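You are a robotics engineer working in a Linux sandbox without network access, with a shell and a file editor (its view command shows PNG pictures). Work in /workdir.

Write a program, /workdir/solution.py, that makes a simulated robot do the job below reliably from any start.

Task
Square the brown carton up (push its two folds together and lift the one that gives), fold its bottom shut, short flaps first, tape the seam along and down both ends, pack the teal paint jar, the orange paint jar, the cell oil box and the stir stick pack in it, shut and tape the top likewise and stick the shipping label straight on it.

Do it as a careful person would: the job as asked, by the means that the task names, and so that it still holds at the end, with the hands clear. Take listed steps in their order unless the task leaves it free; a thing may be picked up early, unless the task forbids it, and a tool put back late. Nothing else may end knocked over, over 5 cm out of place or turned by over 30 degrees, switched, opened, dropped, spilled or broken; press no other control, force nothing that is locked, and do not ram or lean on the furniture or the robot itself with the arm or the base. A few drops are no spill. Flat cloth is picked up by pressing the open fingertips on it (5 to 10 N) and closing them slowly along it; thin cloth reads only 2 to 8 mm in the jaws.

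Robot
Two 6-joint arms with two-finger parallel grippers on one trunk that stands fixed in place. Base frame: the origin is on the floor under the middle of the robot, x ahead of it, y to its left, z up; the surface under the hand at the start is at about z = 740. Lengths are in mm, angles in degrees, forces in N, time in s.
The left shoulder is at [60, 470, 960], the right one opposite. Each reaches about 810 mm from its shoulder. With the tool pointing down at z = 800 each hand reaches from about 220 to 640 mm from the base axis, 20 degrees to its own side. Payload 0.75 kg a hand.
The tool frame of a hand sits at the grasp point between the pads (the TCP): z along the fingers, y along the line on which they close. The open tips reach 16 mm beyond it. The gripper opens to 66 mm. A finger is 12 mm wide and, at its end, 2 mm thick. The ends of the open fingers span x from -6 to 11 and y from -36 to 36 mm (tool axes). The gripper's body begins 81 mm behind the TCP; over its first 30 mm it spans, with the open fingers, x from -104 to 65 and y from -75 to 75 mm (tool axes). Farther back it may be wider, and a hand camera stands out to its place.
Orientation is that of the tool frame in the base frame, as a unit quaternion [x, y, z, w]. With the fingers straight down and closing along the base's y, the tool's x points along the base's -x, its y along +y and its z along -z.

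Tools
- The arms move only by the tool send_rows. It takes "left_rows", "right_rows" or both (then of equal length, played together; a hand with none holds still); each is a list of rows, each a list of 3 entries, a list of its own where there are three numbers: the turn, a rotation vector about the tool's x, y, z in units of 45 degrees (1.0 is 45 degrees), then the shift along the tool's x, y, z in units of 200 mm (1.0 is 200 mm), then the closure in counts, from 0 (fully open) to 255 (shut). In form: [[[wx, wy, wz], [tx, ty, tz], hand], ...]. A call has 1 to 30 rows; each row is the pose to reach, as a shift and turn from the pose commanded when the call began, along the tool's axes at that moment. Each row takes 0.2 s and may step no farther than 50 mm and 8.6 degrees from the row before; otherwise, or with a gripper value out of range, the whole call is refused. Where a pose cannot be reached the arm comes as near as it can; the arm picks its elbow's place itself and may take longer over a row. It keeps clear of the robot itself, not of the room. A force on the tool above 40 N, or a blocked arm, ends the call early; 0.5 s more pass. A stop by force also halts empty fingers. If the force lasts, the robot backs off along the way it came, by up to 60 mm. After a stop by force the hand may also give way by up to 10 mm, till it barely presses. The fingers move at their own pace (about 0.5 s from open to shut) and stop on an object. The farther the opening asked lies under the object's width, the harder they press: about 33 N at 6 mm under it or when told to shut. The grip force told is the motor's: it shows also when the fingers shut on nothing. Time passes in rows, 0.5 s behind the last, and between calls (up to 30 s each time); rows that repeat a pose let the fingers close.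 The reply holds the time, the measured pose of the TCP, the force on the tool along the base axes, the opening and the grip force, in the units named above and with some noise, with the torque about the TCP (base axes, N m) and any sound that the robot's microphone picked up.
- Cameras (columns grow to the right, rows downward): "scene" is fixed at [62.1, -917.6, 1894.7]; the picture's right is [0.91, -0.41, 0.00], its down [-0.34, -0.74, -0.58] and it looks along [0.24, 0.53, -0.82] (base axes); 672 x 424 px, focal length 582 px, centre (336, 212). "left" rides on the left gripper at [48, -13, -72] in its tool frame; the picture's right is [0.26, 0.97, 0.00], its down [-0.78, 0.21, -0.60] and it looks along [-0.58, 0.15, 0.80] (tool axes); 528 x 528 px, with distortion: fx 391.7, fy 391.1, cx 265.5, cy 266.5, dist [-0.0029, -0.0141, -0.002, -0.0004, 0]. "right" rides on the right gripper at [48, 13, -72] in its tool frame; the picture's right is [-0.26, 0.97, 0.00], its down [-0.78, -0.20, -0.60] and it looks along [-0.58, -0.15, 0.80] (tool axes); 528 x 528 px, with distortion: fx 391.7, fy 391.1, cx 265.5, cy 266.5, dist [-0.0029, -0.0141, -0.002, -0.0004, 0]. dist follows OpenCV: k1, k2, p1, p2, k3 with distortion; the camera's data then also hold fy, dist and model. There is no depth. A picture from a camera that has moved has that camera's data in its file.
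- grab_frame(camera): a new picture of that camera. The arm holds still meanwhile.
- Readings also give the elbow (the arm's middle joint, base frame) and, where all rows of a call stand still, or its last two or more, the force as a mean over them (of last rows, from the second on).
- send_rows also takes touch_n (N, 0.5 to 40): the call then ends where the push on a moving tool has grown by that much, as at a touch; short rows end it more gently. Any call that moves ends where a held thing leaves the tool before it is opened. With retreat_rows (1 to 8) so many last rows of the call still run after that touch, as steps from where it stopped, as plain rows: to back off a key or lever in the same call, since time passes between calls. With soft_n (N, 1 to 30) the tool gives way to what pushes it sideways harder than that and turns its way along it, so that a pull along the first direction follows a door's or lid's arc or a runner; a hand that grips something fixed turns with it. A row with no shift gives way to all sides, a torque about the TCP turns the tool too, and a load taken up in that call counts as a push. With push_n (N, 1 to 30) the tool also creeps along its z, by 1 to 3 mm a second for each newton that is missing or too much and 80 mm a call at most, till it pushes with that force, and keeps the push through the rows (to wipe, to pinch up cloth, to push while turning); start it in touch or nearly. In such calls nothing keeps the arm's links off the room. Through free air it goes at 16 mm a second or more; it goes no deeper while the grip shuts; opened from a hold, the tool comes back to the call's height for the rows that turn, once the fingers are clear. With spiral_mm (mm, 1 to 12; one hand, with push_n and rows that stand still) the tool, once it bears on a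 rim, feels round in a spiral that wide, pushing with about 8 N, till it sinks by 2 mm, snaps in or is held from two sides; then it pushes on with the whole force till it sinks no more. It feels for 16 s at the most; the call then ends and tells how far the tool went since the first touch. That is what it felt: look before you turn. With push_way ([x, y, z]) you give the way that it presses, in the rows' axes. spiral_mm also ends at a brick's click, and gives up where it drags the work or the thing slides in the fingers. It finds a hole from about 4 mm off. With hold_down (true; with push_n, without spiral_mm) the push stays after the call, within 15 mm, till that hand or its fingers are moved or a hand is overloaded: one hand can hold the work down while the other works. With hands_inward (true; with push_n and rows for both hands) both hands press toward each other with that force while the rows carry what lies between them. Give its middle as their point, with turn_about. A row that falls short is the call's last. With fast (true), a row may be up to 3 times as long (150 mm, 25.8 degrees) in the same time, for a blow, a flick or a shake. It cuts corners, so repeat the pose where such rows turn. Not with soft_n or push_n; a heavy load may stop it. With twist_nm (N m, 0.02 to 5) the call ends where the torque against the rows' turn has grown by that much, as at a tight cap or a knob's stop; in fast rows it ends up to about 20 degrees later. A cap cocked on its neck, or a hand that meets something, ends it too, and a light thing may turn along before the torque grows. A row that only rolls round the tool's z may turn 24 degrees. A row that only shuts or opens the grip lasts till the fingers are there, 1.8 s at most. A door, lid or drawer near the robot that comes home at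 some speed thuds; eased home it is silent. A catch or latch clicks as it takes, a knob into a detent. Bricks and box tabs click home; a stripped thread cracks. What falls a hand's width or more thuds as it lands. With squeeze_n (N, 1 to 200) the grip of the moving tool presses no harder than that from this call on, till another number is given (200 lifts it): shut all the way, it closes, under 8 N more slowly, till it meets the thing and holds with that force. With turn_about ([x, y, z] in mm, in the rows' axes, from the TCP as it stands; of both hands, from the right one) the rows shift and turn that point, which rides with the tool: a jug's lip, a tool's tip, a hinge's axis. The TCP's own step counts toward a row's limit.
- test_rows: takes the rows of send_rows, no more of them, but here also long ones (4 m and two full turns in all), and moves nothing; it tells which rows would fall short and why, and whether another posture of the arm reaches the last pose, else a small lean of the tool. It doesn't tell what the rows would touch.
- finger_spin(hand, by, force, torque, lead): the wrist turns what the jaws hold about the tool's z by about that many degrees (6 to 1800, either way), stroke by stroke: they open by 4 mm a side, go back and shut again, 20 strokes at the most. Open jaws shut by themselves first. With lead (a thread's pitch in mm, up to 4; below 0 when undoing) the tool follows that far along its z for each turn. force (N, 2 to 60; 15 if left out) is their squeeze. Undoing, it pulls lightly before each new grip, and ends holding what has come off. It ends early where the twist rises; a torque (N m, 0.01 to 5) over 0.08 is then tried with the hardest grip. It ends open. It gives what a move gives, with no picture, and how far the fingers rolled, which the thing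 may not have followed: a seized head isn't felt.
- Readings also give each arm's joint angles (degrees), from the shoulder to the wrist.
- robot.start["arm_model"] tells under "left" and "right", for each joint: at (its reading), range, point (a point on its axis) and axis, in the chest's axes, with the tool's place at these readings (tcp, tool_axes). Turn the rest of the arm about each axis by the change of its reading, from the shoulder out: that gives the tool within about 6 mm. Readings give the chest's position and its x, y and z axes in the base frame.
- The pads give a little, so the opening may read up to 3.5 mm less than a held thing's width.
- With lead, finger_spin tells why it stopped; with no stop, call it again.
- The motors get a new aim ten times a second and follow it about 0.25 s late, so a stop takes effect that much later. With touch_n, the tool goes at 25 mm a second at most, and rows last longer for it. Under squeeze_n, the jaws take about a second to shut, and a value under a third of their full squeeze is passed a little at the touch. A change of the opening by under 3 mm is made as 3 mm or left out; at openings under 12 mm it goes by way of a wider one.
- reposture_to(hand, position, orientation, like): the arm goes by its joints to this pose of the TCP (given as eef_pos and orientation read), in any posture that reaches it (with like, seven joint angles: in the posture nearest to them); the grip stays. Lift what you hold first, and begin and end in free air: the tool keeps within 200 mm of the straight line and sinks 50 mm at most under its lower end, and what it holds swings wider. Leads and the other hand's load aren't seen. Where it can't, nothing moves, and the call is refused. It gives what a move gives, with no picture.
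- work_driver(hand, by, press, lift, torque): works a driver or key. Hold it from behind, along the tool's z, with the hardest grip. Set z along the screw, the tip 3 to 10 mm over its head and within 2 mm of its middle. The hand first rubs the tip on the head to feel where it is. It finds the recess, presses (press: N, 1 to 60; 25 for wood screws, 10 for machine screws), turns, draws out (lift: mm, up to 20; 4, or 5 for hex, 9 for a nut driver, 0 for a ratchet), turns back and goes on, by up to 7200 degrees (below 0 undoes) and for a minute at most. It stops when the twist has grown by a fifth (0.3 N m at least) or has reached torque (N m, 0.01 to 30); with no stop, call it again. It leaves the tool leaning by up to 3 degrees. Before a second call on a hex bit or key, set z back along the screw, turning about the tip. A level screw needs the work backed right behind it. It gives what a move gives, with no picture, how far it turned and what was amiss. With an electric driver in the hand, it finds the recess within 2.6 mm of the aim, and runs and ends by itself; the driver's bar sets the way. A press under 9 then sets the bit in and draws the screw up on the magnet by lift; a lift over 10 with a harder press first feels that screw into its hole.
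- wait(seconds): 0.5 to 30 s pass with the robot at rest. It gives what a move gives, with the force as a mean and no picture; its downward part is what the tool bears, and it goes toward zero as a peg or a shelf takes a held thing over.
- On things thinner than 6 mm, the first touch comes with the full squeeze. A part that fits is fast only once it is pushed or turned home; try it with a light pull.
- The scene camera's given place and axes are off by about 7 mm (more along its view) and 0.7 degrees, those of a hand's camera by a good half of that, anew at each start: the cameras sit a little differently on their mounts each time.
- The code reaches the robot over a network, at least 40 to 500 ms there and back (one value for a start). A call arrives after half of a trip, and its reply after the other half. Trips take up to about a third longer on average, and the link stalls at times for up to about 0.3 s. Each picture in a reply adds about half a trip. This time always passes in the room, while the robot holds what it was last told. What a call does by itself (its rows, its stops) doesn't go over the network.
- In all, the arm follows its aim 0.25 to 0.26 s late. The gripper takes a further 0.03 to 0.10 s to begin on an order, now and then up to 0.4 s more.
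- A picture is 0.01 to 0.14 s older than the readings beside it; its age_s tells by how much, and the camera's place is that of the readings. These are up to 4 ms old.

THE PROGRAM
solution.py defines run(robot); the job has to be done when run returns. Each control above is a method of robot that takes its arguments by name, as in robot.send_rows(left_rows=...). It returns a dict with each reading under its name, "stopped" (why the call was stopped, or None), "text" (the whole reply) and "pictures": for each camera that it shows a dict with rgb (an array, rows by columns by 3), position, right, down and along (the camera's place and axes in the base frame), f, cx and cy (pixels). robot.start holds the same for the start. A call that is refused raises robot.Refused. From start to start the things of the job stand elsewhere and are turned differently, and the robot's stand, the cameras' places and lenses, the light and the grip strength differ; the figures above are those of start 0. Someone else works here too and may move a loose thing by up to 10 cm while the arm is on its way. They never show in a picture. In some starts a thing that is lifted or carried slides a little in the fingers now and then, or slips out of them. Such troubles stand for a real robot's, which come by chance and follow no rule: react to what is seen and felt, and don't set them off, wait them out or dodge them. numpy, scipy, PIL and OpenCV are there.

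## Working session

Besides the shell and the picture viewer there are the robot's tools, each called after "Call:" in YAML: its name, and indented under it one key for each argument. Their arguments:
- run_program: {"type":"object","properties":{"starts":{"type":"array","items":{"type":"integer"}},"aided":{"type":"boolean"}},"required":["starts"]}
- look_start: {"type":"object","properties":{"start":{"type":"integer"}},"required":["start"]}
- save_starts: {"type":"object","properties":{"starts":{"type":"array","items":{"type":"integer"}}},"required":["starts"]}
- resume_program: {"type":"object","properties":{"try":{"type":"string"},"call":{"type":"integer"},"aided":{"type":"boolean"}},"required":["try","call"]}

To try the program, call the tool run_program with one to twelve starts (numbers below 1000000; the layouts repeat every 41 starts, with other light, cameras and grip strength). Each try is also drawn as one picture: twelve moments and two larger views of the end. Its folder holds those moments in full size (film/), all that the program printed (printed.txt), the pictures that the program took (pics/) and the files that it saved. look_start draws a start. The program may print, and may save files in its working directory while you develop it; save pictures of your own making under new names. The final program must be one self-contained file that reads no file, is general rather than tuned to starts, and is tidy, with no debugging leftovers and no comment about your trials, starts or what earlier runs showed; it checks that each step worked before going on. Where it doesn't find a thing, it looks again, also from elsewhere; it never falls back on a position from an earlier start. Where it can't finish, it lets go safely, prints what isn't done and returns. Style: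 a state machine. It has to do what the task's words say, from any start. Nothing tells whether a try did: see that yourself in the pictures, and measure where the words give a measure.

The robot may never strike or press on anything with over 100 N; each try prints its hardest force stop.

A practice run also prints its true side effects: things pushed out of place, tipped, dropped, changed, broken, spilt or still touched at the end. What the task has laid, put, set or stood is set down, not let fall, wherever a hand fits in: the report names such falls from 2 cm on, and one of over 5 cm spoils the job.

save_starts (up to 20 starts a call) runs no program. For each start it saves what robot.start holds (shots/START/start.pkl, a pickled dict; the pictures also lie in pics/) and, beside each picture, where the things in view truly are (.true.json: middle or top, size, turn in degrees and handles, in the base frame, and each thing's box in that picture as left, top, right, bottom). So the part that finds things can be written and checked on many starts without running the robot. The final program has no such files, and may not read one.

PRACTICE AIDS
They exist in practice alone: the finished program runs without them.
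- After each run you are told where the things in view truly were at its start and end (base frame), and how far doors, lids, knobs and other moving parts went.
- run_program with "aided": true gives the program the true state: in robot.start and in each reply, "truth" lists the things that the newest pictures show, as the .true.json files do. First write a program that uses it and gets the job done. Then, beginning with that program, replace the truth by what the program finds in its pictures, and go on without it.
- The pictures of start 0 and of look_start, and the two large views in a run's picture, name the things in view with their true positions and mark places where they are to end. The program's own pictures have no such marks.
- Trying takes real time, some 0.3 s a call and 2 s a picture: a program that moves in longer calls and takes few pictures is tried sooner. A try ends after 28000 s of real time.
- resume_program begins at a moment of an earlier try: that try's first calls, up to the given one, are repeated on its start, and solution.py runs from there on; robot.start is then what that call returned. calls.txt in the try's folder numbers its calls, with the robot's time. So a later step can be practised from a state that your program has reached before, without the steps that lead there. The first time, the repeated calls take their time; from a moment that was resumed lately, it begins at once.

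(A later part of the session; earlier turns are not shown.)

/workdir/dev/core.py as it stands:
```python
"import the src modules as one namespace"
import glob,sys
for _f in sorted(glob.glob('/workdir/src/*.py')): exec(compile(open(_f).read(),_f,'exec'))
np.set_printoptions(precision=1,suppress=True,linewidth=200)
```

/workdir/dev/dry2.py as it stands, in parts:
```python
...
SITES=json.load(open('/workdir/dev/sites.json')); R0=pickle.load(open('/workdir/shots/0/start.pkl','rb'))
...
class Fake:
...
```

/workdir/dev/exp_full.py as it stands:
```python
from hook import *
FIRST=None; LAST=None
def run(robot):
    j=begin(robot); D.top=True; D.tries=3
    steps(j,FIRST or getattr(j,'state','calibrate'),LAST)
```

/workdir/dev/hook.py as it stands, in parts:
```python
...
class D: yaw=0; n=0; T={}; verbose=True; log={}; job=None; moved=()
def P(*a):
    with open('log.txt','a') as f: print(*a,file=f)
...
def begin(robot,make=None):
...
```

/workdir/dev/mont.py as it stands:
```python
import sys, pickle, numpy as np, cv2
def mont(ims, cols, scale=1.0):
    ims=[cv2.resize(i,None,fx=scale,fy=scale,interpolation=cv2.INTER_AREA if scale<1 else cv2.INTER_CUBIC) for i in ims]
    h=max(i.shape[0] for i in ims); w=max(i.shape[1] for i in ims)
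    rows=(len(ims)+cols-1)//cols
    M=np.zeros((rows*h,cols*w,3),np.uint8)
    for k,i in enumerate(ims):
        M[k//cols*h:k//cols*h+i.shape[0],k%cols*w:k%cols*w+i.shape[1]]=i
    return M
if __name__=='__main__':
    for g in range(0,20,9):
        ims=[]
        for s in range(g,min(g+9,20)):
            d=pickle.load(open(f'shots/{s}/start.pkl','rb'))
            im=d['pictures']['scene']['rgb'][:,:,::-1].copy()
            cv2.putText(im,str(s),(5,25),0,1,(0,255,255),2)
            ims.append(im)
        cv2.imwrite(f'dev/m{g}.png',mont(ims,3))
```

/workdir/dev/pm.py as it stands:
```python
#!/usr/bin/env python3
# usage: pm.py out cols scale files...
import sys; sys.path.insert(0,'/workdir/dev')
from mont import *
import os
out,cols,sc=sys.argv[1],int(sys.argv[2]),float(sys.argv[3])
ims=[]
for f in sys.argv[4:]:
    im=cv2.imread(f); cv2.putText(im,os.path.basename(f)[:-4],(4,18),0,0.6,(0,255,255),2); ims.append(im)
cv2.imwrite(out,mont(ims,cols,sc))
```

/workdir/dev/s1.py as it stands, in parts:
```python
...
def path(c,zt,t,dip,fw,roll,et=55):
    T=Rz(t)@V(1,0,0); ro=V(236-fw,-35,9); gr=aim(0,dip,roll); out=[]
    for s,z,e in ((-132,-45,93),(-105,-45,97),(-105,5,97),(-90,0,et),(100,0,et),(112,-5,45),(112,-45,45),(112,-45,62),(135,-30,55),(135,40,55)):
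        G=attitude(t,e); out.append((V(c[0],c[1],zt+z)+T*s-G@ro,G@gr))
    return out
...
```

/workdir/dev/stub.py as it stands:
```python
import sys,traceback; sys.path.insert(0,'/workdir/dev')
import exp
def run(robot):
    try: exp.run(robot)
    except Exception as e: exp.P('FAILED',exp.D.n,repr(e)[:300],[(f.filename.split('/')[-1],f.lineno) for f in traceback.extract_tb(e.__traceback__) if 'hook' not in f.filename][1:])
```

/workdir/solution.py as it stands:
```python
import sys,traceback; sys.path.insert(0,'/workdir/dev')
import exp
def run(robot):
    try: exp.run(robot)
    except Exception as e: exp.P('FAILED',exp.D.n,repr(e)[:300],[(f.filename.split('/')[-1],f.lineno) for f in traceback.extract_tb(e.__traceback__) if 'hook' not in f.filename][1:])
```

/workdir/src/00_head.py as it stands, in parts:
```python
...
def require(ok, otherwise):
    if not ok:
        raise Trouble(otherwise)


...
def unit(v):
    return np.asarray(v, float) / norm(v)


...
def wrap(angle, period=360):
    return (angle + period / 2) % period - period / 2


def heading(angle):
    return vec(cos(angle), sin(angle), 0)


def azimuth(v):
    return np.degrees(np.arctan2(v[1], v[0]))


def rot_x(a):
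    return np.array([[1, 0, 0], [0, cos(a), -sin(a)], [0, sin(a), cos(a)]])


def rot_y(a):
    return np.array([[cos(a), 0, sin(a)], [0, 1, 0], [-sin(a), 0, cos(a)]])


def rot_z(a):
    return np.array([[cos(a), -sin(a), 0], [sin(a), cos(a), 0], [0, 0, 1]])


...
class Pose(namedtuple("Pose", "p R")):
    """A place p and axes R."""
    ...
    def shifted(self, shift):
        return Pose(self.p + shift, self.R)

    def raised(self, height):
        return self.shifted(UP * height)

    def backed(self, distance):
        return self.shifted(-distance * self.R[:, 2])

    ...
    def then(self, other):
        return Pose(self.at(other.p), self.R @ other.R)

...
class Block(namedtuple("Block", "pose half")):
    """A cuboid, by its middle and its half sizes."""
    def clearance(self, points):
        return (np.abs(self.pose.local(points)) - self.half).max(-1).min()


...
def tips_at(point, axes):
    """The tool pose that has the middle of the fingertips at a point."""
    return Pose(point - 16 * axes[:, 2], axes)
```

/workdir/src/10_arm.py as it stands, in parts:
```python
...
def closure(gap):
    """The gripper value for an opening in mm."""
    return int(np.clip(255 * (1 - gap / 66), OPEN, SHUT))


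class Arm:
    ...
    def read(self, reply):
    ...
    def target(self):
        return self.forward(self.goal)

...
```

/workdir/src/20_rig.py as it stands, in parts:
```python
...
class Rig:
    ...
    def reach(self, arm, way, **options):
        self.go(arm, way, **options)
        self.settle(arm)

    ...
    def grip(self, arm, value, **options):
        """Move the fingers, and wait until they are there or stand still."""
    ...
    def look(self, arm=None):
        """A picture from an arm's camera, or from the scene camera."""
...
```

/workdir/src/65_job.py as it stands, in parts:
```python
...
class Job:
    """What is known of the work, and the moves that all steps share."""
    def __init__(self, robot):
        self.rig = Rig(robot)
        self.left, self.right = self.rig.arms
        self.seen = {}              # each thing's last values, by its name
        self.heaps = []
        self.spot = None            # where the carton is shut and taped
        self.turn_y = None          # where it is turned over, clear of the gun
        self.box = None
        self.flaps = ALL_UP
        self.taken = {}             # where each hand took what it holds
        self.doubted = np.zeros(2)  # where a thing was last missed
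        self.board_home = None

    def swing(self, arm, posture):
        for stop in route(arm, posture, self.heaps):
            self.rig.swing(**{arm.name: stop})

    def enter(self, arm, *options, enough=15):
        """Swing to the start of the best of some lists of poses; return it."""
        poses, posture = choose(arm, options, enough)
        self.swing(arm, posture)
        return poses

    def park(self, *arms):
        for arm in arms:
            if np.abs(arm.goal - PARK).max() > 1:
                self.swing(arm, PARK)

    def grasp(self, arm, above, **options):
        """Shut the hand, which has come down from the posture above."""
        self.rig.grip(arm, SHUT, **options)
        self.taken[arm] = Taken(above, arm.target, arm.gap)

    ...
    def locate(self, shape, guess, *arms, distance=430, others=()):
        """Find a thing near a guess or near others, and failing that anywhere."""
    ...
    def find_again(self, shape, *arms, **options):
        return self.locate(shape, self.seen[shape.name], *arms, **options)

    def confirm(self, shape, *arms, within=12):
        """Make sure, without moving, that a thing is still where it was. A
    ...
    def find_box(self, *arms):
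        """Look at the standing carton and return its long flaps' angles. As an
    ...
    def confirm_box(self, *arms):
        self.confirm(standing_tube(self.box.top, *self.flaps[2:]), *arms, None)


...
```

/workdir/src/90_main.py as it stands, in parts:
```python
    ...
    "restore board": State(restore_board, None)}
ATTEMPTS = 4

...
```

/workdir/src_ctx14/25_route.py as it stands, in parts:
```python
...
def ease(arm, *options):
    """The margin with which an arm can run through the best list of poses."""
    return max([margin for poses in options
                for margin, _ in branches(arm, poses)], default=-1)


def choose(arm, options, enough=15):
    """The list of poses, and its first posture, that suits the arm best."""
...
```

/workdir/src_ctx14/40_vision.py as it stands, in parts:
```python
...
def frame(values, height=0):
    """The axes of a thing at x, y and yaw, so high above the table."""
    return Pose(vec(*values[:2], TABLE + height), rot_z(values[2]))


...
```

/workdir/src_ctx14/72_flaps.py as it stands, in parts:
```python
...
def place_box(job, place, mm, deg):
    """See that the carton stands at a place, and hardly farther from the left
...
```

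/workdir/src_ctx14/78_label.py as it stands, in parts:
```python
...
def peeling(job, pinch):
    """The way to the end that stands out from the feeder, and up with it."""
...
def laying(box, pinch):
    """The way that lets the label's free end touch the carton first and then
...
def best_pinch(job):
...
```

```bash
cd /workdir && cat > /tmp/bp.py <<'E'
import sys; sys.path.insert(0,'/workdir/dev')
from dry2 import *
for s in range(41):
    S=SITES[s]; j=Job(Fake()); lab=vec(*S['label']); lab[2]=wrap(lab[2],180); j.seen={'label':lab}
    j.spot=vec(np.clip(max(S['e']+12,228)+122,350,415),0,TABLE)
    for a in j.rig.arms: a.obstacles=[PLATFORM,Block(frame(lab).shifted(15*heading(lab[2])),vec(72,59,75))]
    p=best_pinch(j); box=Box(j.spot[0],p.y,SEAM,ON_BOTTOM)
    best={a.name:max(ease(a,peeling(j,Pinch(a,o,r,y))+laying(Box(j.spot[0],y,SEAM,ON_BOTTOM),Pinch(a,o,r,y))) for o in(-10,-20,-30,-40) for r in(-90,90) for y in ys) for a,ys in((j.left,(-160,-220)),(j.right,(-310,)))}
    print(s,np.rint(lab),j.spot[0].round(),p.arm.name,p[1:],{k:round(v) for k,v in best.items()})
E
python3 /tmp/bp.py
```

```text
0 [558.  -1. -21.] 357.0 left (-20, -90, -160) {'left': 21, 'right': -1}
1 [580.  50. -25.] 350.0 left (-20, -90, -160) {'left': 24, 'right': -1}
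2 [581. -27. -26.] 350.0 left (-20, -90, -160) {'left': 17, 'right': -1}
3 [611.  68.  -3.] 411.0 left (-20, -90, -160) {'left': 21, 'right': -1}
4 [606. 105.  -1.] 402.0 left (-20, -90, -160) {'left': 23, 'right': -1}
5 [564. -69.  10.] 357.0 right (-30, -90, -310) {'left': 8, 'right': 8}
6 [546. 136.   8.] 350.0 left (-20, -90, -160) {'left': 26, 'right': -1}
7 [576. 122.  -1.] 350.0 left (-20, -90, -160) {'left': 26, 'right': -1}
8 [554.  53.   0.] 350.0 left (-20, -90, -160) {'left': 24, 'right': -1}
9 [548.  16.   8.] 357.0 left (-40, -90, -160) {'left': 20, 'right': -1}
10 [546.  94. -15.] 360.0 left (-20, -90, -160) {'left': 25, 'right': -1}
11 [554.  53.   0.] 357.0 left (-20, -90, -160) {'left': 24, 'right': -1}
12 [544.  -8.  17.] 354.0 left (-40, -90, -220) {'left': 15, 'right': 5}
13 [603. 102. -20.] 402.0 left (-20, -90, -160) {'left': 23, 'right': -1}
14 [565.  31. -13.] 350.0 left (-20, -90, -160) {'left': 23, 'right': -1}
15 [570. 107.  15.] 350.0 left (-20, -90, -160) {'left': 24, 'right': -1}
16 [603.  58.  -6.] 350.0 left (-20, -90, -160) {'left': 21, 'right': -1}
17 [582. -40.  21.] 354.0 right (-30, -90, -310) {'left': 5, 'right': 9}
18 [593.  88.  -1.] 402.0 left (-20, -90, -160) {'left': 23, 'right': -1}
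19 [569.   5.  13.] 351.0 left (-40, -90, -160) {'left': 16, 'right': 3}
20 [614. -68.  31.] 411.0 right (-40, -90, -310) {'left': -1, 'right': 10}
21 [565.  13. -32.] 360.0 left (-20, -90, -160) {'left': 23, 'right': -1}
22 [575.   5.  16.] 381.0 left (-30, -90, -220) {'left': 14, 'right': 1}
23 [554.   3.   0.] 354.0 left (-30, -90, -160) {'left': 20, 'right': -1}
24 [ 552. -142.   -8.] 357.0 right (-30, -90, -310) {'left': 3, 'right': 7}
25 [562.   7.   0.] 360.0 left (-30, -90, -160) {'left': 20, 'right': -1}
26 [542.   1.   1.] 360.0 left (-40, -90, -160) {'left': 20, 'right': -1}
27 [ 553. -119.   -8.] 354.0 left (-40, -90, -220) {'left': 7, 'right': 3}
28 [621. 131.   7.] 405.0 left (-20, -90, -160) {'left': 23, 'right': -1}
29 [583. 100. -18.] 411.0 left (-20, -90, -160) {'left': 23, 'right': -1}
30 [614.  79.  11.] 415.0 left (-20, -90, -160) {'left': 20, 'right': -1}
31 [577. -29.  -2.] 369.0 left (-40, -90, -160) {'left': 15, 'right': -1}
32 [580. 117.  -7.] 354.0 left (-20, -90, -160) {'left': 26, 'right': -1}
33 [578. -34. -11.] 350.0 left (-20, -90, -160) {'left': 15, 'right': -1}
34 [558. -95.  -8.] 351.0 left (-30, -90, -220) {'left': 10, 'right': 3}
35 [534.  11. -12.] 369.0 left (-20, -90, -160) {'left': 23, 'right': -1}
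36 [580. 149. -22.] 354.0 left (-20, -90, -160) {'left': 26, 'right': -1}
37 [554.   3.   0.] 369.0 left (-40, -90, -160) {'left': 20, 'right': -1}
38 [620. -70.  35.] 402.0 right (-40, -90, -310) {'left': -1, 'right': 12}
39 [584.  -3.  37.] 363.0 right (-30, -90, -310) {'left': -1, 'right': 9}
40 [562.  58. -10.] 369.0 left (-20, -90, -160) {'left': 25, 'right': -1}
```

```bash
cd /workdir && cat > dev/exp.py <<'E'
from hook import *
def run(robot):
    j=begin(robot); D.top=True; rig=j.rig; L,R=rig.arms; box=j.box
    pinch=best_pinch(j); P(pinch[1:])
    def pic():
        rig.look(R); t=D.T['shipping label']; P('  label',D.n,t)
    pt=box.at(0,LABEL_LINE,5)
    def facing(axes,distance=230):
        camera = Pose(np.zeros(3), axes).then(R.mount); sight = camera.R @ unit((0, -.22, 1))
        return [Pose(pt - distance * sight - camera.p, axes)]
    R.grip=OPEN
    j.enter(R,*[facing(aim(az,dip)) for dip in (50,55,60) for az in (60,70,50)])
    pic()
    way=laying(box,pinch)
    rig.go(L,way[1:3],mm=5,relax=False); pic()
    rig.go(L,way[3],mm=5,relax=False); pic()
    rig.go(L,way[4],mm=5,relax=False); pic()
    rig.go(L,way[4].raised(-4),mm=5,relax=False); pic()
    rig.grip(L, closure(10)); pic()
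    clear = L.target.shifted(-26 * L.side * box.along + 3 * UP)
    rig.go(L, clear, mm=8); pic()
    rig.go(L, clear.backed(30).raised(50), mm=8); pic()
E
cp dev/stub.py solution.py
```

```text
(no output)
```

Call:
resume_program:
  try: "129_start105"
  call: 849
  aided: true

```text
start 105: the program ran to its end; ended at 1502 s after 16 calls; force stops 0; side effects: none; picture: runs/130_start105/film.png
truly, at the start (base frame, mm): brown carton middle [400.0, -217.0, 742.0], turned -90.0 degrees; teal paint jar middle [435.0, 69.0, 769.0], turned -177.0 degrees; brown carton inside top [355.0, -217.0, 818.0], turned -90.0 degrees; orange paint jar middle [335.0, 63.0, 769.0], turned -177.0 degrees; cell oil box middle [444.0, 169.0, 766.0], turned -177.0 degrees; stir stick pack middle [342.0, 164.0, 761.0], turned -177.0 degrees; shipping label middle [554.0, 3.0, 815.0], turned -90.0 degrees; order board middle [382.0, 121.0, 744.0], turned -177.0 degrees; brown carton left wall middle [400.0, -187.0, 748.0], turned to 2.0 degrees (shut 90.0, open 0.0); brown carton left bottom flap middle [315.0, -187.0, 748.0], turned to 0.0 degrees (shut 90.0, open 0.0); brown carton front bottom flap middle [311.0, -217.0, 742.0], turned to 0.0 degrees (shut 90.0, open 0.0); brown carton left top flap middle [485.0, -187.0, 748.0], turned to 0.0 degrees (shut 90.0, open 0.0); brown carton front top flap middle [489.0, -217.0, 742.0], turned to 0.0 degrees (shut 90.0, open 0.0); brown carton back wall middle [400.0, -367.0, 751.0], turned to 178.0 degrees (shut 90.0, open 0.0); brown carton back bottom flap middle [311.0, -367.0, 751.0], turned to 0.0 degrees (shut 90.0, open 0.0); brown carton back top flap middle [489.0, -367.0, 751.0], turned to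 0.0 degrees (shut 90.0, open 0.0)
truly, at the end (base frame, mm): brown carton middle [400.0, -88.0, 792.0], turned -35.0 degrees; teal paint jar middle [394.0, -121.0, 767.0], turned -126.0 degrees; orange paint jar middle [352.0, -182.0, 767.0], turned 53.0 degrees; cell oil box middle [342.0, -180.0, 805.0], turned 146.0 degrees; stir stick pack middle [328.0, -110.0, 760.0], turned -131.0 degrees; shipping label middle [376.0, -125.0, 845.0], turned -128.0 degrees; brown carton left top flap middle [300.0, -112.0, 837.0], turned to 93.8 degrees (shut 90.0, open 0.0); brown carton back top flap middle [334.0, -183.0, 843.0], turned to 90.6 degrees (shut 90.0, open 0.0); brown carton front top flap middle [378.0, -119.0, 843.0], turned to 90.5 degrees (shut 90.0, open 0.0); brown carton left wall middle [268.0, -90.0, 792.0], turned to 89.6 degrees (shut 90.0, open 0.0); brown carton back wall middle [313.0, -215.0, 792.0], turned to 90.4 degrees (shut 90.0, open 0.0); brown carton right top flap middle [412.0, -191.0, 836.0], turned to 95.1 degrees (shut 90.0, open 0.0); brown carton right wall middle [444.0, -212.0, 792.0], turned to 89.6 degrees (shut 90.0, open 0.0); order board middle [385.0, 147.0, 744.0], turned -178.0 degrees; label feeder middle [580.0, 3.0, 777.0], turned -90.0 degrees; rumpled yellow t-shirt middle [607.0, 233.0, 776.0], its own corners (two of the hem, then the upper outer ends) [[607.0, 313.0, 742.0], [618.0, 240.0, 742.0], [515.0, 186.0, 741.0], [690.0, 288.0, 741.0]], the middle of its top edge [594.0, 151.0, 745.0], 19% lying open
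truly, parts that move: brown carton left wall turns from 90 (shut) to 0 (open) degrees: 2 at the start, 2 to 135 on the way, 89.6 at the end; brown carton left bottom flap turns from 90 (shut) to 0 (open) degrees: 0 at the start, 0 to 161 on the way, 89.7 at the end; brown carton front bottom flap turns from 90 (shut) to 0 (open) degrees: 0 at the start, -2.8 to 90.6 on the way, 90 at the end; brown carton left top flap turns from 90 (shut) to 0 (open) degrees: 0 at the start, 0 to 149.7 on the way, 93.8 at the end; brown carton front top flap turns from 90 (shut) to 0 (open) degrees: 0 at the start, -1.9 to 90.7 on the way, 90.5 at the end; brown carton back wall turns from 90 (shut) to 0 (open) degrees: 178 at the start, 45 to 178 on the way, 90.4 at the end; brown carton back bottom flap turns from 90 (shut) to 0 (open) degrees: 0 at the start, -19 to 90.7 on the way, 90 at the end; brown carton back top flap turns from 90 (shut) to 0 (open) degrees: 0 at the start, -2.2 to 90.6 on the way, 90.6 at the end
```

```bash
cd /workdir && cut -c1-260 runs/130_start105/log.txt; python3 dev/pm.py dev/a.png 4 0.75 runs/130_start105/L*right.png
```

```text
resumed from /workdir/runs/129_start105/states.bin 849 dist 0.3
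(-30, -90, -160)
#850 r [292 -221 915] e[0 -4 -1] F[1 0 4] g66 W89 B:89,-,90,90 T:94,95,90,90
  label 851 {'name': 'shipping label', 'centre': [np.float64(386.0), np.float64(-146.0), np.float64(905.0)], 'size': [76.0, 114.0, 0.0], 'yaw': -131.0, 'tilt': 34, 'foot_top_z': [875.0, 935.0], 'fixed': 1, 'n': 851}
#852 l [346 -121 879] e[1 0 0] F[2 0 1] g0 W89 B:89,-,90,90 T:94,95,90,90
  label 853 {'name': 'shipping label', 'centre': [np.float64(386.0), np.float64(-145.0), np.float64(864.0)], 'size': [76.0, 114.0, 0.0], 'yaw': -131.0, 'tilt': 22, 'foot_top_z': [844.0, 884.0], 'fixed': 1, 'n': 853}
#854 l [342 -119 866] e[1 0 1] F[1 0 4] g0 W89 B:89,-,90,90 T:94,95,90,90
  label 855 {'name': 'shipping label', 'centre': [np.float64(383.0), np.float64(-144.0), np.float64(858.0)], 'size': [76.0, 114.0, 0.0], 'yaw': -132.0, 'tilt': 14, 'foot_top_z': [844.0, 872.0], 'fixed': 1, 'n': 855}
#856 l [340 -116 853] e[1 0 2] F[1 -2 4] g0 W89 B:89,-,90,90 T:94,95,90,90
  label 857 {'name': 'shipping label', 'centre': [np.float64(381.0), np.float64(-143.0), np.float64(852.0)], 'size': [76.0, 114.0, 0.0], 'yaw': -133.0, 'tilt': 4, 'foot_top_z': [844.0, 861.0], 'fixed': 1, 'n': 857}
#858 l [340 -116 853] e[1 0 5] F[-5 9 8] g0 W89 B:89,-,90,90 T:94,95,90,90
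  label 859 {'name': 'shipping label', 'centre': [np.float64(381.0), np.float64(-143.0), np.float64(852.0)], 'size': [76.0, 114.0, 0.0], 'yaw': -133.0, 'tilt': 4, 'foot_top_z': [844.0, 860.0], 'fixed': 1, 'n': 859}
#860 l [341 -118 856] e[2 -2 8] F[-4 8 10] g9 W89 B:89,-,90,90 T:94,95,90,90
  label 861 {'name': 'shipping label', 'centre': [np.float64(381.0), np.float64(-144.0), np.float64(851.0)], 'size': [76.0, 114.0, 0.0], 'yaw': -133.0, 'tilt': 3, 'foot_top_z': [844.0, 859.0], 'fixed': 1, 'n': 861}
#862 l [322 -97 857] e[4 2 6] F[5 -8 -4] g10 W89 B:89,-,90,90 T:93,95,90,90
  label 863 {'name': 'shipping label', 'centre': [np.float64(376.0), np.float64(-125.0), np.float64(849.0)], 'size': [76.0, 114.0, 0.0], 'yaw': -128.0, 'tilt': 4, 'foot_top_z': [844.0, 854.0], 'fixed': 1, 'n': 863}
#864 l [307 -73 911] e[-3 1 0] F[3 -7 -6] g10 W89 B:89,-,90,90 T:93,95,90,90
  label 865 {'name': 'shipping label', 'centre': [np.float64(376.0), np.float64(-125.0), np.float64(845.0)], 'size': [76.0, 114.0, 0.0], 'yaw': -128.0, 'tilt': 1, 'foot_top_z': [844.0, 845.0], 'fixed': 1, 'n': 865}
```

View /workdir/dev/a.png

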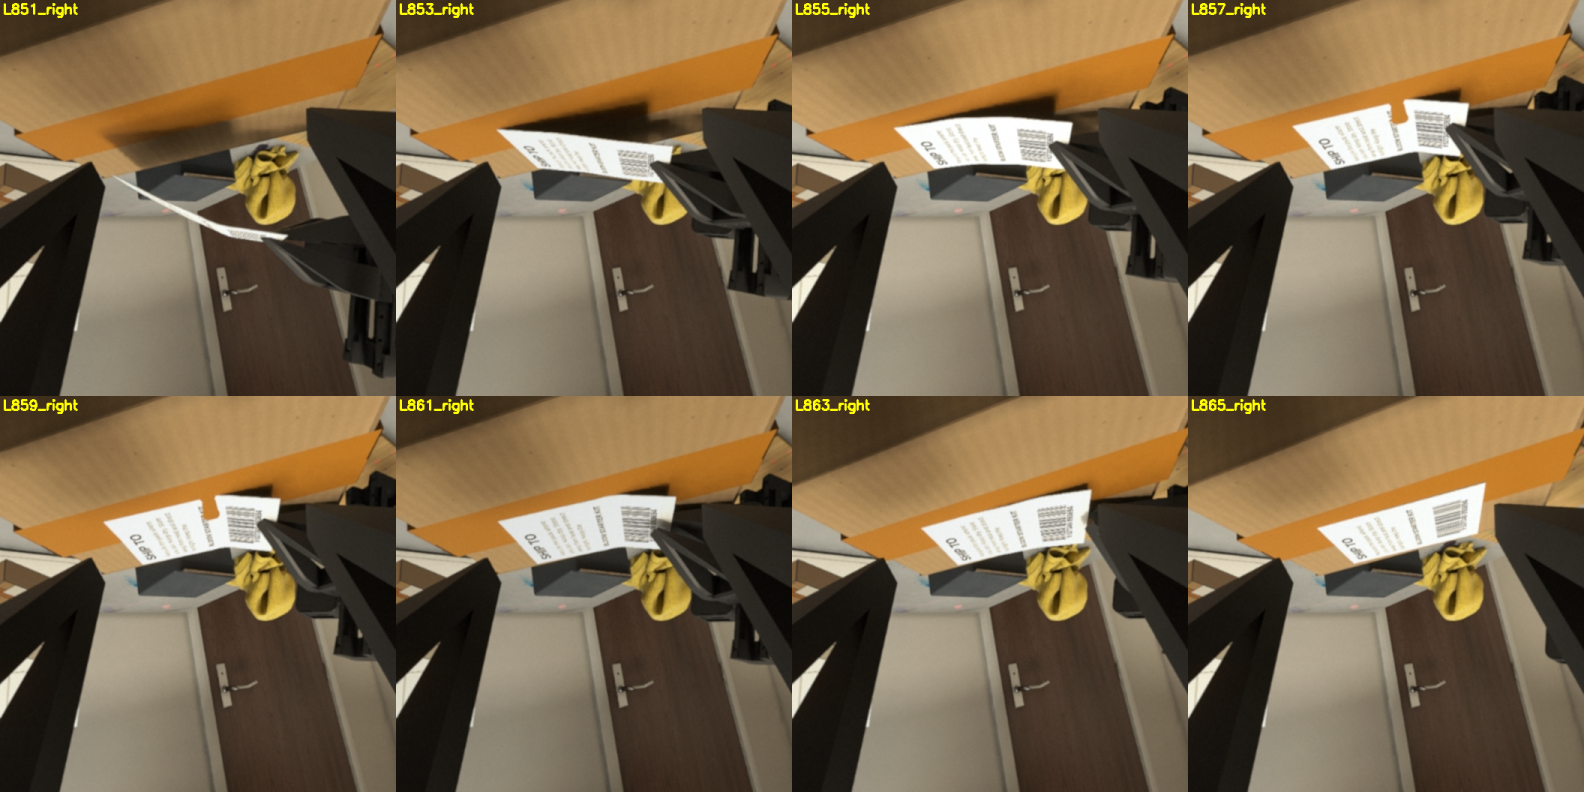

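```bash
cd /workdir && cp -r src src_ctx15 && cat dev/ed.py && cat > src/78_label.py <<'E'


# ---------------------------------------------------------------- the label

LABEL_LINE = 32         # beside the seam, on the far flap
PINCH = 48              # from the label's middle to where it is pinched

# Which hand takes the label and which one helps, how far the fingers point off
# the label's length, the y at which the carton is out of their way, and where
# along the seam the label goes so that the helper reaches it.
Pinch = namedtuple("Pinch", "arm helper off y s")


def peeling(job, pinch):
    """The way to the end that stands out from the feeder, and up with it."""
    label = frame(job.seen[LABEL.name], LABEL_HEIGHT)
    bite = label.then(Pose(vec(-PINCH, 0, 1),
                           aim(pinch.off, 22 + pinch.off / 10, -90)))
    return [bite.backed(8).shifted(label.R @ (-back, 0, up)) for back, up in (
        (35, 60), (30, 0), (0, 0), (10, 25), (30, 115))]


def laying(box, pinch):
    """The way that lets the label's free end touch the carton first and then
    lays the rest down taut."""
    side, off = pinch.arm.side, pinch.off
    return [Pose(box.at(pinch.s + side * (slack - PINCH), LABEL_LINE, h),
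                 rot_z(azimuth(side * box.along)) @ rot_y(20)
                 @ rot_x(-lean * off) @ aim(off, 0, -90)).backed(8)
            for slack, h, lean in ((15, 85, 0), (15, 50, 0), (8, 35, .05),
                                   (3, 21, .13), (0, 8, .2))]


def tacking(box, pinch):
    """The helper's options to come down on the label's free end."""
    point = box.at(pinch.s + 38 * pinch.arm.side, LABEL_LINE + 10, 0)
    az = azimuth(point - pinch.helper.shoulder)
    return [[press.backed(50).raised(50), press.raised(15), press]
            for dip in (80, 65, 50, 38, 28) for press in [tips_at(point, aim(az, dip))]]


def best_pinch(job):
    def merit(pinch):
        box = Box(job.spot[0], pinch.y, SEAM, ON_BOTTOM)
        poses = peeling(job, pinch) + laying(box, pinch)
        return min(ease(pinch.arm, poses), ease(pinch.helper, *tacking(box, pinch)),
                   8, box.block.clearance(poses[1].at(BODY_POINTS)) / 4)

    left, right = job.rig.arms
    return max((Pinch(*hands, off, y, s) for *hands, y, s in (
        (left, right, -160, 0), (left, right, -220, 0),
        (right, left, -280, 30), (right, left, -310, 30))
        for off in (-20, -10, -30, -40)), key=merit)


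def take_label(job, pinch):
    rig, arm = job.rig, pinch.arm
    job.find_again(LABEL, arm, distance=300)
    poses = peeling(job, pinch)
    require(job.box.block.clearance(poses[1].at(BODY_POINTS)) > 5,
            "the carton is in the way of the label")
    arm.grip = closure(24)
    job.enter(arm, poses + laying(job.box, pinch))
    above = arm.goal
    job.confirm(LABEL, arm, None, within=8)
    rig.reach(arm, poses[1], mm=15)
    rig.go(arm, poses[2], mm=8, relax=False)
    job.grasp(arm, above)
    rig.go(arm, poses[3], mm=5)
    rig.go(arm, poses[4], mm=10)
    rig.reach(arm, laying(job.box, pinch)[0], mm=20)
    require(fit(LABEL, job.seen[LABEL.name], [rig.look()], 8, 99).quality < .6,
            "the label has stayed on its feeder")


def lay_label(job, pinch):
    """Lay the label down. It clings to the lower finger, so the helper holds it
    on the carton while that finger is drawn out."""
    rig, arm, helper = job.rig, pinch.arm, pinch.helper
    try:
        job.confirm_box()
    except Trouble:
        job.find_box(None)
        rig.reach(arm, laying(job.box, pinch)[0], mm=20)
    box = job.box
    tack, posture = choose(helper, tacking(box, pinch))
    rig.go(arm, laying(box, pinch)[1:], mm=5, relax=False)
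    del job.taken[arm]
    job.label_s = pinch.s
    helper.grip = SHUT
    job.swing(helper, posture)
    rig.go(helper, tack[1], mm=20)
    rig.go(helper, tack[2], mm=5, push={helper: -9 * UP})
    rig.grip(arm, closure(10))
    clear = arm.target.shifted(-26 * arm.side * box.along + 3 * UP)
    rig.go(arm, [clear, clear.backed(30).raised(50)], mm=8)
    rig.go(helper, tack[1::-1], mm=15)
    job.park(arm)


def find_label(job):
    """The pose of the label on the carton."""
    job.park(job.left)
    job.find_box(job.right)
    box = job.box
    guess = *box.at(job.label_s, LABEL_LINE, 0)[:2], box.seam
    label = frame(job.locate(STUCK, guess, job.right, distance=300), box.top - TABLE)
    require(box.block.clearance(label.p - 20 * UP) < -15,
            "the label is not on the carton")
    return label


def stick_label(job):
    pinch = best_pinch(job)
    place_box(job, Box(job.spot[0], pinch.y, SEAM, ON_BOTTOM), 20, 10)
    job.park(pinch.helper)
    take_label(job, pinch)
    lay_label(job, pinch)
    find_label(job)


def press_label(job):
    """Press the label on from end to end, and see that it is straight."""
    rig, right = job.rig, job.right
    label = find_label(job)
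    right.grip = closure(40)
    for pose in job.enter(right, *[
            [label.then(tips_at(vec(s, 0, 14), aim(0, 88, roll)))
             for s in range(-48, 49, 16)] for roll in (0, 180)]):
        rig.go(right, pose, mm=12)
        rig.go(right, pose.raised(-14), mm=5, push={right: -10 * UP})
        rig.go(right, pose, mm=8)
    rig.go(right, right.target.raised(50))
    require(abs(wrap(azimuth(find_label(job).R[:, 0]) - job.box.seam)) < 8,
            "the label is not straight")
E
python3 - <<'E'
import re
p='/workdir/src/65_job.py'; s=open(p).read()
s=s.replace("        self.board_home = None\n","        self.board_home = None\n        self.label_s = None         # where along the seam the label was laid\n")
open(p,'w').write(s)
E
cat > /tmp/bp.py <<'E'
import sys; sys.path.insert(0,'/workdir/dev')
from dry2 import *
for s in range(41):
    S=SITES[s]; j=Job(Fake()); lab=vec(*S['label']); lab[2]=wrap(lab[2],180); j.seen={'label':lab}
    j.spot=vec(np.clip(max(S['e']+12,228)+122,350,415),0,TABLE)
    for a in j.rig.arms: a.obstacles=[PLATFORM,Block(frame(lab).shifted(15*heading(lab[2])),vec(72,59,75))]; a.goal=PARK
    p=best_pinch(j); box=Box(j.spot[0],p.y,SEAM,ON_BOTTOM); poses=peeling(j,p)+laying(box,p)
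    t,_=choose(p.helper,tacking(box,p))
    print(s,p.arm.name[0],p[2:],round(ease(p.arm,poses)),[round(ease(p.helper,x)) for x in tacking(box,p)],round(np.degrees(np.arcsin(-t[0].R[2,2]))),round(box.block.clearance(poses[1].at(BODY_POINTS))))
E
python3 /tmp/bp.py
```

```text
def sub(f,a,b,n=1):
    import glob
    f=glob.glob(f'/workdir/src/{f}*')[0] if '/' not in f else f
    s=open(f).read(); assert a in s,(f,a); open(f,'w').write(s.replace(a,b,n))
def put(f,name,text):
    "replace the top-level def/class `name` (or method 'Class.name') by text"
    import glob,ast
    f=glob.glob(f'/workdir/src/{f}*')[0] if '/' not in f else f
    s=open(f).read(); body=ast.parse(s).body
    for part in name.split('.'):
        node=[n for n in body if getattr(n,'name',None)==part][0]; body=node.body
    L=s.split('\n'); a=min([node.lineno]+[d.lineno for d in node.decorator_list])-1; b=node.end_lineno
    if not text.strip():
        while b<len(L)-1 and not L[b].strip(): b+=1
    open(f,'w').write('\n'.join(L[:a]+(text.strip('\n').split('\n') if text.strip() else [])+L[b:]))
0 l (-20, -160, 0) 21 [44, 30, 5, 7, 28] 80 83
1 l (-20, -160, 0) 22 [45, 29, 5, 8, 28] 80 152
2 l (-20, -160, 0) 17 [45, 29, 5, 8, 28] 80 96
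3 l (-20, -160, 0) 17 [37, 34, 9, 6, 25] 80 80
4 l (-20, -160, 0) 18 [38, 33, 8, 6, 26] 80 106
5 r (-20, -280, 30) 8 [-1, -1, 7, 14, 3] 38 39
6 l (-20, -160, 0) 22 [45, 29, 5, 8, 28] 80 102
7 l (-20, -160, 0) 22 [45, 29, 5, 8, 28] 80 133
8 l (-20, -160, 0) 22 [45, 29, 5, 8, 28] 80 63
9 l (-40, -160, 0) 20 [44, 30, 5, 7, 28] 80 40
10 l (-20, -160, 0) 21 [43, 30, 5, 7, 28] 80 127
11 l (-20, -160, 0) 21 [44, 30, 5, 7, 28] 80 59
12 l (-40, -220, 0) 15 [49, 26, 4, 8, 24] 80 43
13 l (-20, -160, 0) 18 [38, 33, 8, 6, 26] 80 160
14 l (-20, -160, 0) 22 [45, 29, 5, 8, 28] 80 91
15 l (-20, -160, 0) 21 [45, 29, 5, 8, 28] 80 81
16 l (-20, -160, 0) 20 [45, 29, 5, 8, 28] 80 115
17 r (-20, -280, 30) 8 [-1, -1, 8, 14, 3] 38 55
18 l (-20, -160, 0) 18 [38, 33, 8, 6, 26] 80 84
19 l (-40, -160, 0) 16 [45, 29, 5, 8, 28] 80 35
20 r (-40, -280, 30) 10 [-1, -1, -1, 8, 6] 38 22
21 l (-20, -160, 0) 21 [43, 30, 5, 7, 28] 80 127
22 l (-30, -220, 0) 12 [47, 28, 3, 8, 28] 80 42
23 l (-30, -160, 0) 19 [44, 30, 5, 8, 28] 80 40
24 r (-30, -280, 30) 7 [-1, -1, 7, 14, 3] 38 42
25 l (-30, -160, 0) 19 [43, 30, 5, 7, 28] 80 44
26 l (-40, -160, 0) 20 [43, 30, 5, 7, 28] 80 44
27 r (-20, -280, 30) 8 [-1, -1, 8, 14, 3] 38 43
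28 l (-20, -160, 0) 18 [38, 33, 9, 6, 26] 80 113
29 l (-20, -160, 0) 17 [37, 34, 9, 6, 25] 80 133
30 l (-20, -160, 0) 16 [36, 34, 9, 5, 25] 80 54
31 l (-40, -160, 0) 15 [42, 31, 6, 7, 27] 80 45
32 l (-20, -160, 0) 21 [44, 30, 5, 8, 28] 80 146
33 l (-20, -160, 0) 15 [45, 29, 5, 8, 28] 80 44
34 l (-30, -220, 0) 9 [49, 26, 5, 8, 24] 80 40
35 l (-20, -160, 0) 20 [42, 31, 6, 7, 27] 80 43
36 l (-20, -160, 0) 21 [44, 30, 5, 8, 28] 80 217
37 l (-40, -160, 0) 20 [42, 31, 6, 7, 27] 80 50
38 r (-40, -280, 30) 12 [-1, -1, -1, 9, 5] 38 24
39 r (-30, -280, 30) 13 [-1, -1, 6, 14, 3] 38 51
40 l (-20, -160, 0) 20 [42, 31, 6, 7, 27] 80 88
```

```bash
cd /workdir && sed -i 's/^ATTEMPTS = 4/ATTEMPTS = 6/' src/90_main.py && sed -i 's/D.tries=3/D.tries=5/' dev/exp_full.py && cp dev/exp_full.py dev/exp.py && cat src/70_erect.py src/72_flaps.py
```

```text
# ---------------------------------------------------------------- erecting

PUSH_LINE = -18         # off the flat carton's middle, away from the label feeder


def stand_for(job, top, y=STAND_Y):
    """Where the carton stands to be packed and have its short flaps folded."""
    return Box(job.spot[0] - 10, y, 95, top)


def spot_for(job):
    """Where the carton stands to be shut, taped and labelled."""
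    return Box(*job.spot[:2], SEAM, job.box.top)


def approach(fold, outward, axes):
    return [tips_at(fold + 10 * outward + up * UP, axes) for up in (100, 0)]


def blocking_ways(left, values):
    """The left hand's options to hold against the flat carton's left fold."""
    flat = frame(values)
    fold, (along, deep, _) = flat.at((-FLAT_HALF[0], PUSH_LINE, 0)), flat.R.T
    radial = azimuth(fold - left.shoulder)
    return [approach(fold, -along, axes)
            + [tips_at(fold + 70 * along + 150 * UP, turn(-28 * deep) @ axes)]
            for share in (0, .25)
            for axes in [aim(values[2] + share * (radial - values[2]), 64, -90)]]


def pushing_ways(values):
    """The right hand's options to push and lift the right fold."""
    flat = frame(values)
    fold, (along, deep, _) = flat.at((FLAT_HALF[0], PUSH_LINE, 0)), flat.R.T
    return [approach(fold, along, axes) + [tips_at(fold - 150 * (along - UP), axes)]
            for roll in (0, 180) for dip in (88, 78, 68)
            for axes in [turn(24 * deep) @ aim(values[2] + 90, dip, roll)]]


def feel_table(rig, arm, pose):
    """A pose, moved up or down to where the fingertips touch the table."""
    rig.reach(arm, pose.raised(10), mm=25)
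    rig.go(arm, pose.raised(6), relax=False)
    friction = arm.force[2]
    for height in np.arange(3, -11, -1.5):
        rig.go(arm, pose.raised(height), relax=False)
        if arm.force[2] > friction + 6:
            return pose.raised(arm.tips[2] - TABLE)
    raise Trouble("the fingers do not find the table")


def press_folds(rig, poses, force, down=0, **options):
    """Push the hands toward each other. Returns their distance."""
    rig.move(*poses, push={rig.left: force - down * UP, rig.right: -force}, **options)
    return norm(rig.left.tips - rig.right.tips)


def bear_on_fold(rig, beside, inward):
    """Bring the right fingertips against the fold, and keep their height."""
    right = rig.right
    rig.reach(right, beside, mm=10)
    for _ in range(4):
        rig.go(right, beside.shifted(12 * inward), mm=6, relax=False,
               push={right: .5 * inward})
        if abs(right.pose.p[2] - beside.p[2]) < .6:
            break
        rig.learn(right, .7, keep_push=True)
    return right.target


def start_fold(rig, stop, beside, along):
    """Push the flat carton against the left fingertips, which stand on the
    table, and lift its right fold until it gives. There is a lever only if the
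    right ones bear at the height of the crease."""
    left, right = rig.arms
    beside = feel_table(rig, right, beside)
    rig.reach(left, stop.raised(8), mm=25)
    rig.go(left, stop, mm=5, push={left: -3 * UP})
    stop = stop.shifted(12 * along)
    rig.go(left, stop, mm=6, relax=False)
    for height in (8.7, 10, 7, 2.5):
        bearing = bear_on_fold(rig, beside.raised(height), -along)
        span = press_folds(rig, (stop, bearing), 9 * along, 8, relax=False)
        for force, lift in ((14, 10), (17, 22), (19, 36), (20, 48), (20, 62)):
            if press_folds(rig, (stop, bearing.raised(lift)), force * along, 8,
                           relax=False) < span - 5.5:
                require(right.tips[2] > TABLE + 25, "a finger slipped over its fold")
                return
        for force in (9, 0):
            press_folds(rig, (stop, bearing), force * along, 8, mm=15)
    raise Trouble("the fold did not give")


def open_carton(job):
    """Push the two folds together and lift the right one, which gives. Then
    fold the tube far past square, since it springs back."""
    rig, left, right = job.rig, job.left, job.right
    values = job.seen[FLAT.name]
    flat = frame(values)
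    u, deep, _ = flat.R.T
    left.grip = right.grip = SHUT
    blocking = job.enter(left, *blocking_ways(left, values))
    pushing = job.enter(right, *pushing_ways(values))
    job.confirm(FLAT, left, right, None)
    start_fold(rig, blocking[1], pushing[1], u)
    hinge = left.tips + (LONG + 2) * u + UP
    holding = left.target
    below = 2

    def corners(angle, tilt):
        """Both tips at the folds, the tube opened and rolled by two angles."""
        low = hinge + (LONG + 2) * (sin(tilt) * UP - cos(tilt) * u) - UP
        high = (hinge + (SHORT * cos(angle - tilt) + 3) * u
                + (SHORT * sin(angle - tilt) - below) * UP)
        return (tips_at(low, turn(-.6 * tilt * deep) @ holding.R),
                tips_at(high, pushing[1].R))

    for angle, force in ((32, 11), (46, 7.5), (60, 6), (72, 6)):
        press_folds(rig, (holding, corners(angle, 0)[1]), force * u, 4, mm=12)
        out, up = (right.tips - hinge) @ np.c_[u, UP]
        if angle > 40:
            below = 2 + np.clip(np.sqrt(SHORT ** 2 - (out - 3) ** 2) - up, 0, 20)
    for angle, tilt, force in ((80, 7, 7), (92, 18, 7), (106, 29, 7),
                               (120, 38, 7), (134, 47, 8),
                               (115, 33, 5), (95, 15, 2), (80, 2, 0)):
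        press_folds(rig, corners(angle, tilt), force * u, mm=12)
    back = right.target.shifted(65 * u)
    rig.move(holding.backed(15), back, mm=15)
    rig.move(blocking[0], back.raised(50))
    job.heaps = [(flat.at((-60, 0, SHORT)), 170)]
    skew = job.locate(LYING, (*values, 78), left, right, distance=480)[3]
    require(skew > 55, "the carton has sunk flat again")


def stand_carton(job):
    """Take the lying tube by its upper near flap and hang it bottom up."""
    rig, left, right = job.rig, job.left, job.right
    values = job.find_again(LYING, left, right, distance=480)
    flat, (yaw, skew) = frame(values), values[2:]
    deep = flat.R[:, 1]
    job.park(left)
    edge = flat.at((SHORT * (cos(skew) - .5), -FLAT_HALF[1], SHORT * sin(skew) + 5))
    stand = stand_for(job, ON_FLAPS)
    hang = stand.at(0, 84, 113)

    def way(roll):
        axes = aim(yaw + 90, 32, roll)
        bite = Pose(edge + 30 * deep + 8 * UP, axes)
        return [Pose(edge - 20 * deep + 150 * UP, axes),
                Pose(edge - 20 * deep + 35 * UP, axes), bite,
                bite.raised(125), Pose(hang + vec(-100, 0, 20), aim(5, 45, roll)),
                Pose(hang + vec(-50, 0, 25), aim(5, 70, roll)),
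                Pose(hang, aim(5, 96, roll))]

    right.grip = OPEN
    poses = job.enter(right, way(-90), way(90))
    job.confirm(LYING, right, None)
    rig.go(right, poses[1:3], mm=12)
    right.grip = SHUT
    rig.go(right, poses[2].raised(25), mm=8)
    check_grip(right, "carton", CARD)
    rig.go(right, poses[3], mm=15)
    check_grip(right, "carton", CARD)
    rig.go(right, poses[4:], mm=15, deg=4)
    set_down(job, stand)


def set_down(job, box):
    """Stand the carton that hangs from its far flap on a place."""
    rig, right = job.rig, job.right
    axes = min((box.aim(-90, 90, roll) for roll in (-90, 90)),
               key=lambda axes: norm(rotvec(axes.T @ right.target.R)))
    down = tips_at(box.at(0, 77, FLAP - 29), axes)
    rig.go(right, [down.raised(15), down], mm=15)
    rig.grip(right, closure(30))
    rig.go(right, down.raised(60))
    job.stands(box)


def push_left_short(job):
    """Fold the left short flap while the right hand holds the far flap. The
    open jaws, close to the side that is held, keep the tube square."""
    rig, left, box = job.rig, job.left, job.box

    def way(roll):
        def stroke(angles, radius, n):
            return [tips_at(box.on_short(LEFT, angle, radius, n),
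                            box.aim(180, 32 + angle / 11, roll))
                    for angle in angles]

        return (stroke([-55], 85, 40)
                + stroke((-20, -4, 10, 23, 36, 49, 60), 58, 40)
                + stroke([5], 58, 40)
                + stroke((5, 35, 55, 75, 93, 110, 70), 43, 0)
                + [stroke([70], 43, 0)[0].backed(80)])

    left.grip = closure(36)
    poses = job.enter(left, way(180), way(0))
    rig.reach(left, poses[1])
    rig.track(left=poses[2:8], limit=22)
    rig.go(left, poses[8:10], mm=20)
    rig.track(left=poses[10:-2], limit=22)
    rig.go(left, poses[-2:], mm=20)


def hand_over(job):
    """The left hand takes the near flap; the right one lets its flap go."""
    rig, left, right, box = job.rig, job.left, job.right, job.box
    vice = job.enter(left, *[
        [pose.backed(70), pose] for roll in (180, 0)
        for pose in [tips_at(box.at(77, -77, 42), box.aim(180, 27, roll))]])
    rig.settle(left)
    rig.go(left, vice[1], mm=14)
    rig.grip(left, SHUT)
    check_grip(left, "flap", CARD)
    rig.grip(right, closure(30))
    rig.go(right, Pose(right.target.p + 72 * UP - 8 * box.across,
                       turn(8 * box.along) @ right.target.R))


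def inside(box, end, inset, h, n=14, lean=0):
    """The pose with the fingertips so far from an end wall, between the long
    flaps, and leaning toward that wall."""
    return tips_at(box.at(end * (LONG / 2 - inset), n, h),
                   turn(lean * end * box.across) @ box.aim(-90, 80))


def push_right_short(job):
    """Fold the right short flap. The fingertip slides outward on it, since a
    drag toward the hinge would pull the tube askew and jam the flap."""
    rig, left, right, box = job.rig, job.left, job.right, job.box

    def stroke(angles, n, radius=58):
        return [tips_at(box.on_short(RIGHT, angle, radius, n), box.aim(-90, 80))
                for angle in angles]

    right.grip = SHUT
    job.enter(right, [inside(box, RIGHT, -35, 100, -50),
                      inside(box, RIGHT, -30, 50, -50),
                      inside(box, LEFT, 12, -45, lean=14)])
    rig.reach(right, inside(box, RIGHT, -28, 52, -50))
    rig.track([left.target], stroke((-5, 15, 33, 50, 60), -50))
    rig.go(right, stroke([5], -50) + stroke([5], 14), mm=20)
    rig.track([left.target], stroke((35, 55, 72), 14, 53) + stroke([88], 14)
              + stroke((104, 80), 14, 62))


def crease(job, end):
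    """Press a short flap deep into the carton, so that it stays flat."""
    rig, left, right, box = job.rig, job.left, job.right, job.box
    rig.go(right, inside(box, end, 36, 0), mm=15)
    rig.track([left.target], [inside(box, end, inset, h, lean=14) for inset, h in (
        (34, -17), (28, -29), (20, -37), (13, -41), (8, -42), (5, -42), (5, -42))],
        limit=25)
    inset = LONG / 2 - end * (right.tips - box.centre) @ box.along
    rig.go(right, [inside(box, end, 36, -25), inside(box, end, 55, 55)], mm=20)
    require(inset < 17, "a short flap does not go in far enough")


def fold_shorts(job):
    """Fold both short flaps while a long flap is held, and take the carton to
    the place where it is taped."""
    rig, right = job.rig, job.right
    place_box(job, stand_for(job, job.box.top), 40, 14)
    take_flap(job, FAR)
    push_left_short(job)
    hand_over(job)
    job.flaps = max(job.flaps, (0, 0, 55, 0))
    job.find_box(right)
    push_right_short(job)
    job.flaps = SHORTS_DOWN
    crease(job, RIGHT)
    rig.go(right, inside(job.box, LEFT, 36, 55))
    crease(job, LEFT)
    rig.go(right, inside(job.box, RIGHT, 80, 100))
    take_flap(job, NEAR, check=False)
    leave_vice(job)
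    carry(job, spot_for(job))


def take_flap(job, side, check=True):
    rig, right, box = job.rig, job.right, job.box
    right.grip = closure(40)
    pinch = job.enter(right, *[
        [tips_at(box.at(0, 77 * side, FLAP + up), box.aim(-90, 90, roll))
         for up in (20, -50)] for roll in (90, -90)])
    rig.settle(right)
    if check:
        job.confirm_box(job.left)
    rig.go(right, pinch[1], mm=15)
    rig.grip(right, SHUT)
    check_grip(right, "flap", CARD)


def leave_vice(job):
    rig, left = job.rig, job.left
    rig.grip(left, closure(30))
    rig.go(left, [left.target.backed(55), left.target.backed(75).raised(50)])
    job.park(left)


def carry(job, box):
    """Move the carton to a place by the flap in the right hand, and let go."""
    rig, right, old = job.rig, job.right, job.box
    lift = 22 if box.top == ON_FLAPS else 0
    start = right.target.raised(lift)
    way = [start.turned(rot_z(share * (box.seam - old.seam)), old.centre)
           .shifted(share * (box.centre - old.centre))
           for share in np.linspace(0, 1, 5)]
    rig.go(right, way, mm=14, deg=5)
    rig.reach(right, way[-1].raised(-.85 * lift), mm=12)
    rig.grip(right, closure(30))
    rig.go(right, right.target.raised(75))
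    job.stands(box)


def place_box(job, place, mm, deg):
    """See that the carton stands at a place, and hardly farther from the left
    arm. Returns its flaps' angles."""
    for _ in range(4):
        flaps, box = job.find_box(), job.box
        off = box.centre - place.centre
        if norm(off) < mm and off[1] > -16 and abs(box.seam - place.seam) < deg:
            return flaps
        if flaps[0] < 20:
            take_flap(job, NEAR)
            carry(job, place)
        else:
            slide_box(job, place)
    raise Trouble("the carton cannot be brought to its place")


def fold_longs(job):
    """Fold the far long flap against the right hand, then the near one while
    the left hand bears down on the far one."""
    place_box(job, spot_for(job), 25, 8)
    rig, left, right, box = job.rig, job.left, job.right, job.box

    def stroke(side, axes):
        poses = [tips_at(box.on_long(side, angle, radius, 10), axes)
                 for angle, radius in ((-28, 56), (42, 63), (58, 55), (88, 50))]
        return [poses[0].backed(70), *poses, poses[-1].backed(100)]

    def fold(arm, side, poses):
        """Push level until the crease has yielded, and only then down."""
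        rig.go(arm, poses[2], mm=10, push={arm: -4.5 * side * box.across})
        rig.settle(arm, within=8, tries=5, gain=.5)
        require(arm.lag < 12, "a long flap does not give")
        rig.go(arm, poses[3:-1], mm=7, push={arm: -10 * UP})

    left.grip = right.grip = SHUT
    near = job.enter(right, *[stroke(NEAR, box.aim(az, 50, roll))
                              for az in (-60, -90) for roll in (0, 180)])
    far = job.enter(left, *[stroke(FAR, box.aim(az, 49, roll))
                            for az in (115, 135, 150) for roll in (-90, 90)])
    job.confirm_box(left, right)
    rig.move(far[1], near[1], mm=20)
    rig.go(right, tips_at(box.on_long(NEAR, 8, 36, 10), near[0].R), mm=10)
    rig.settle(left, right)
    fold(left, FAR, far)
    rig.move(far[-2], push={left: -20 * UP - 4 * box.across})
    rig.go(right, near[1], mm=10)
    fold(right, NEAR, near)
    rig.move(far[-2], push={left: -10 * UP})
    rig.move(far[-1], near[-1], mm=15)
    job.flaps = SPRUNG
    require(min(job.find_box()) > 35, "a long flap has not stayed down")
```

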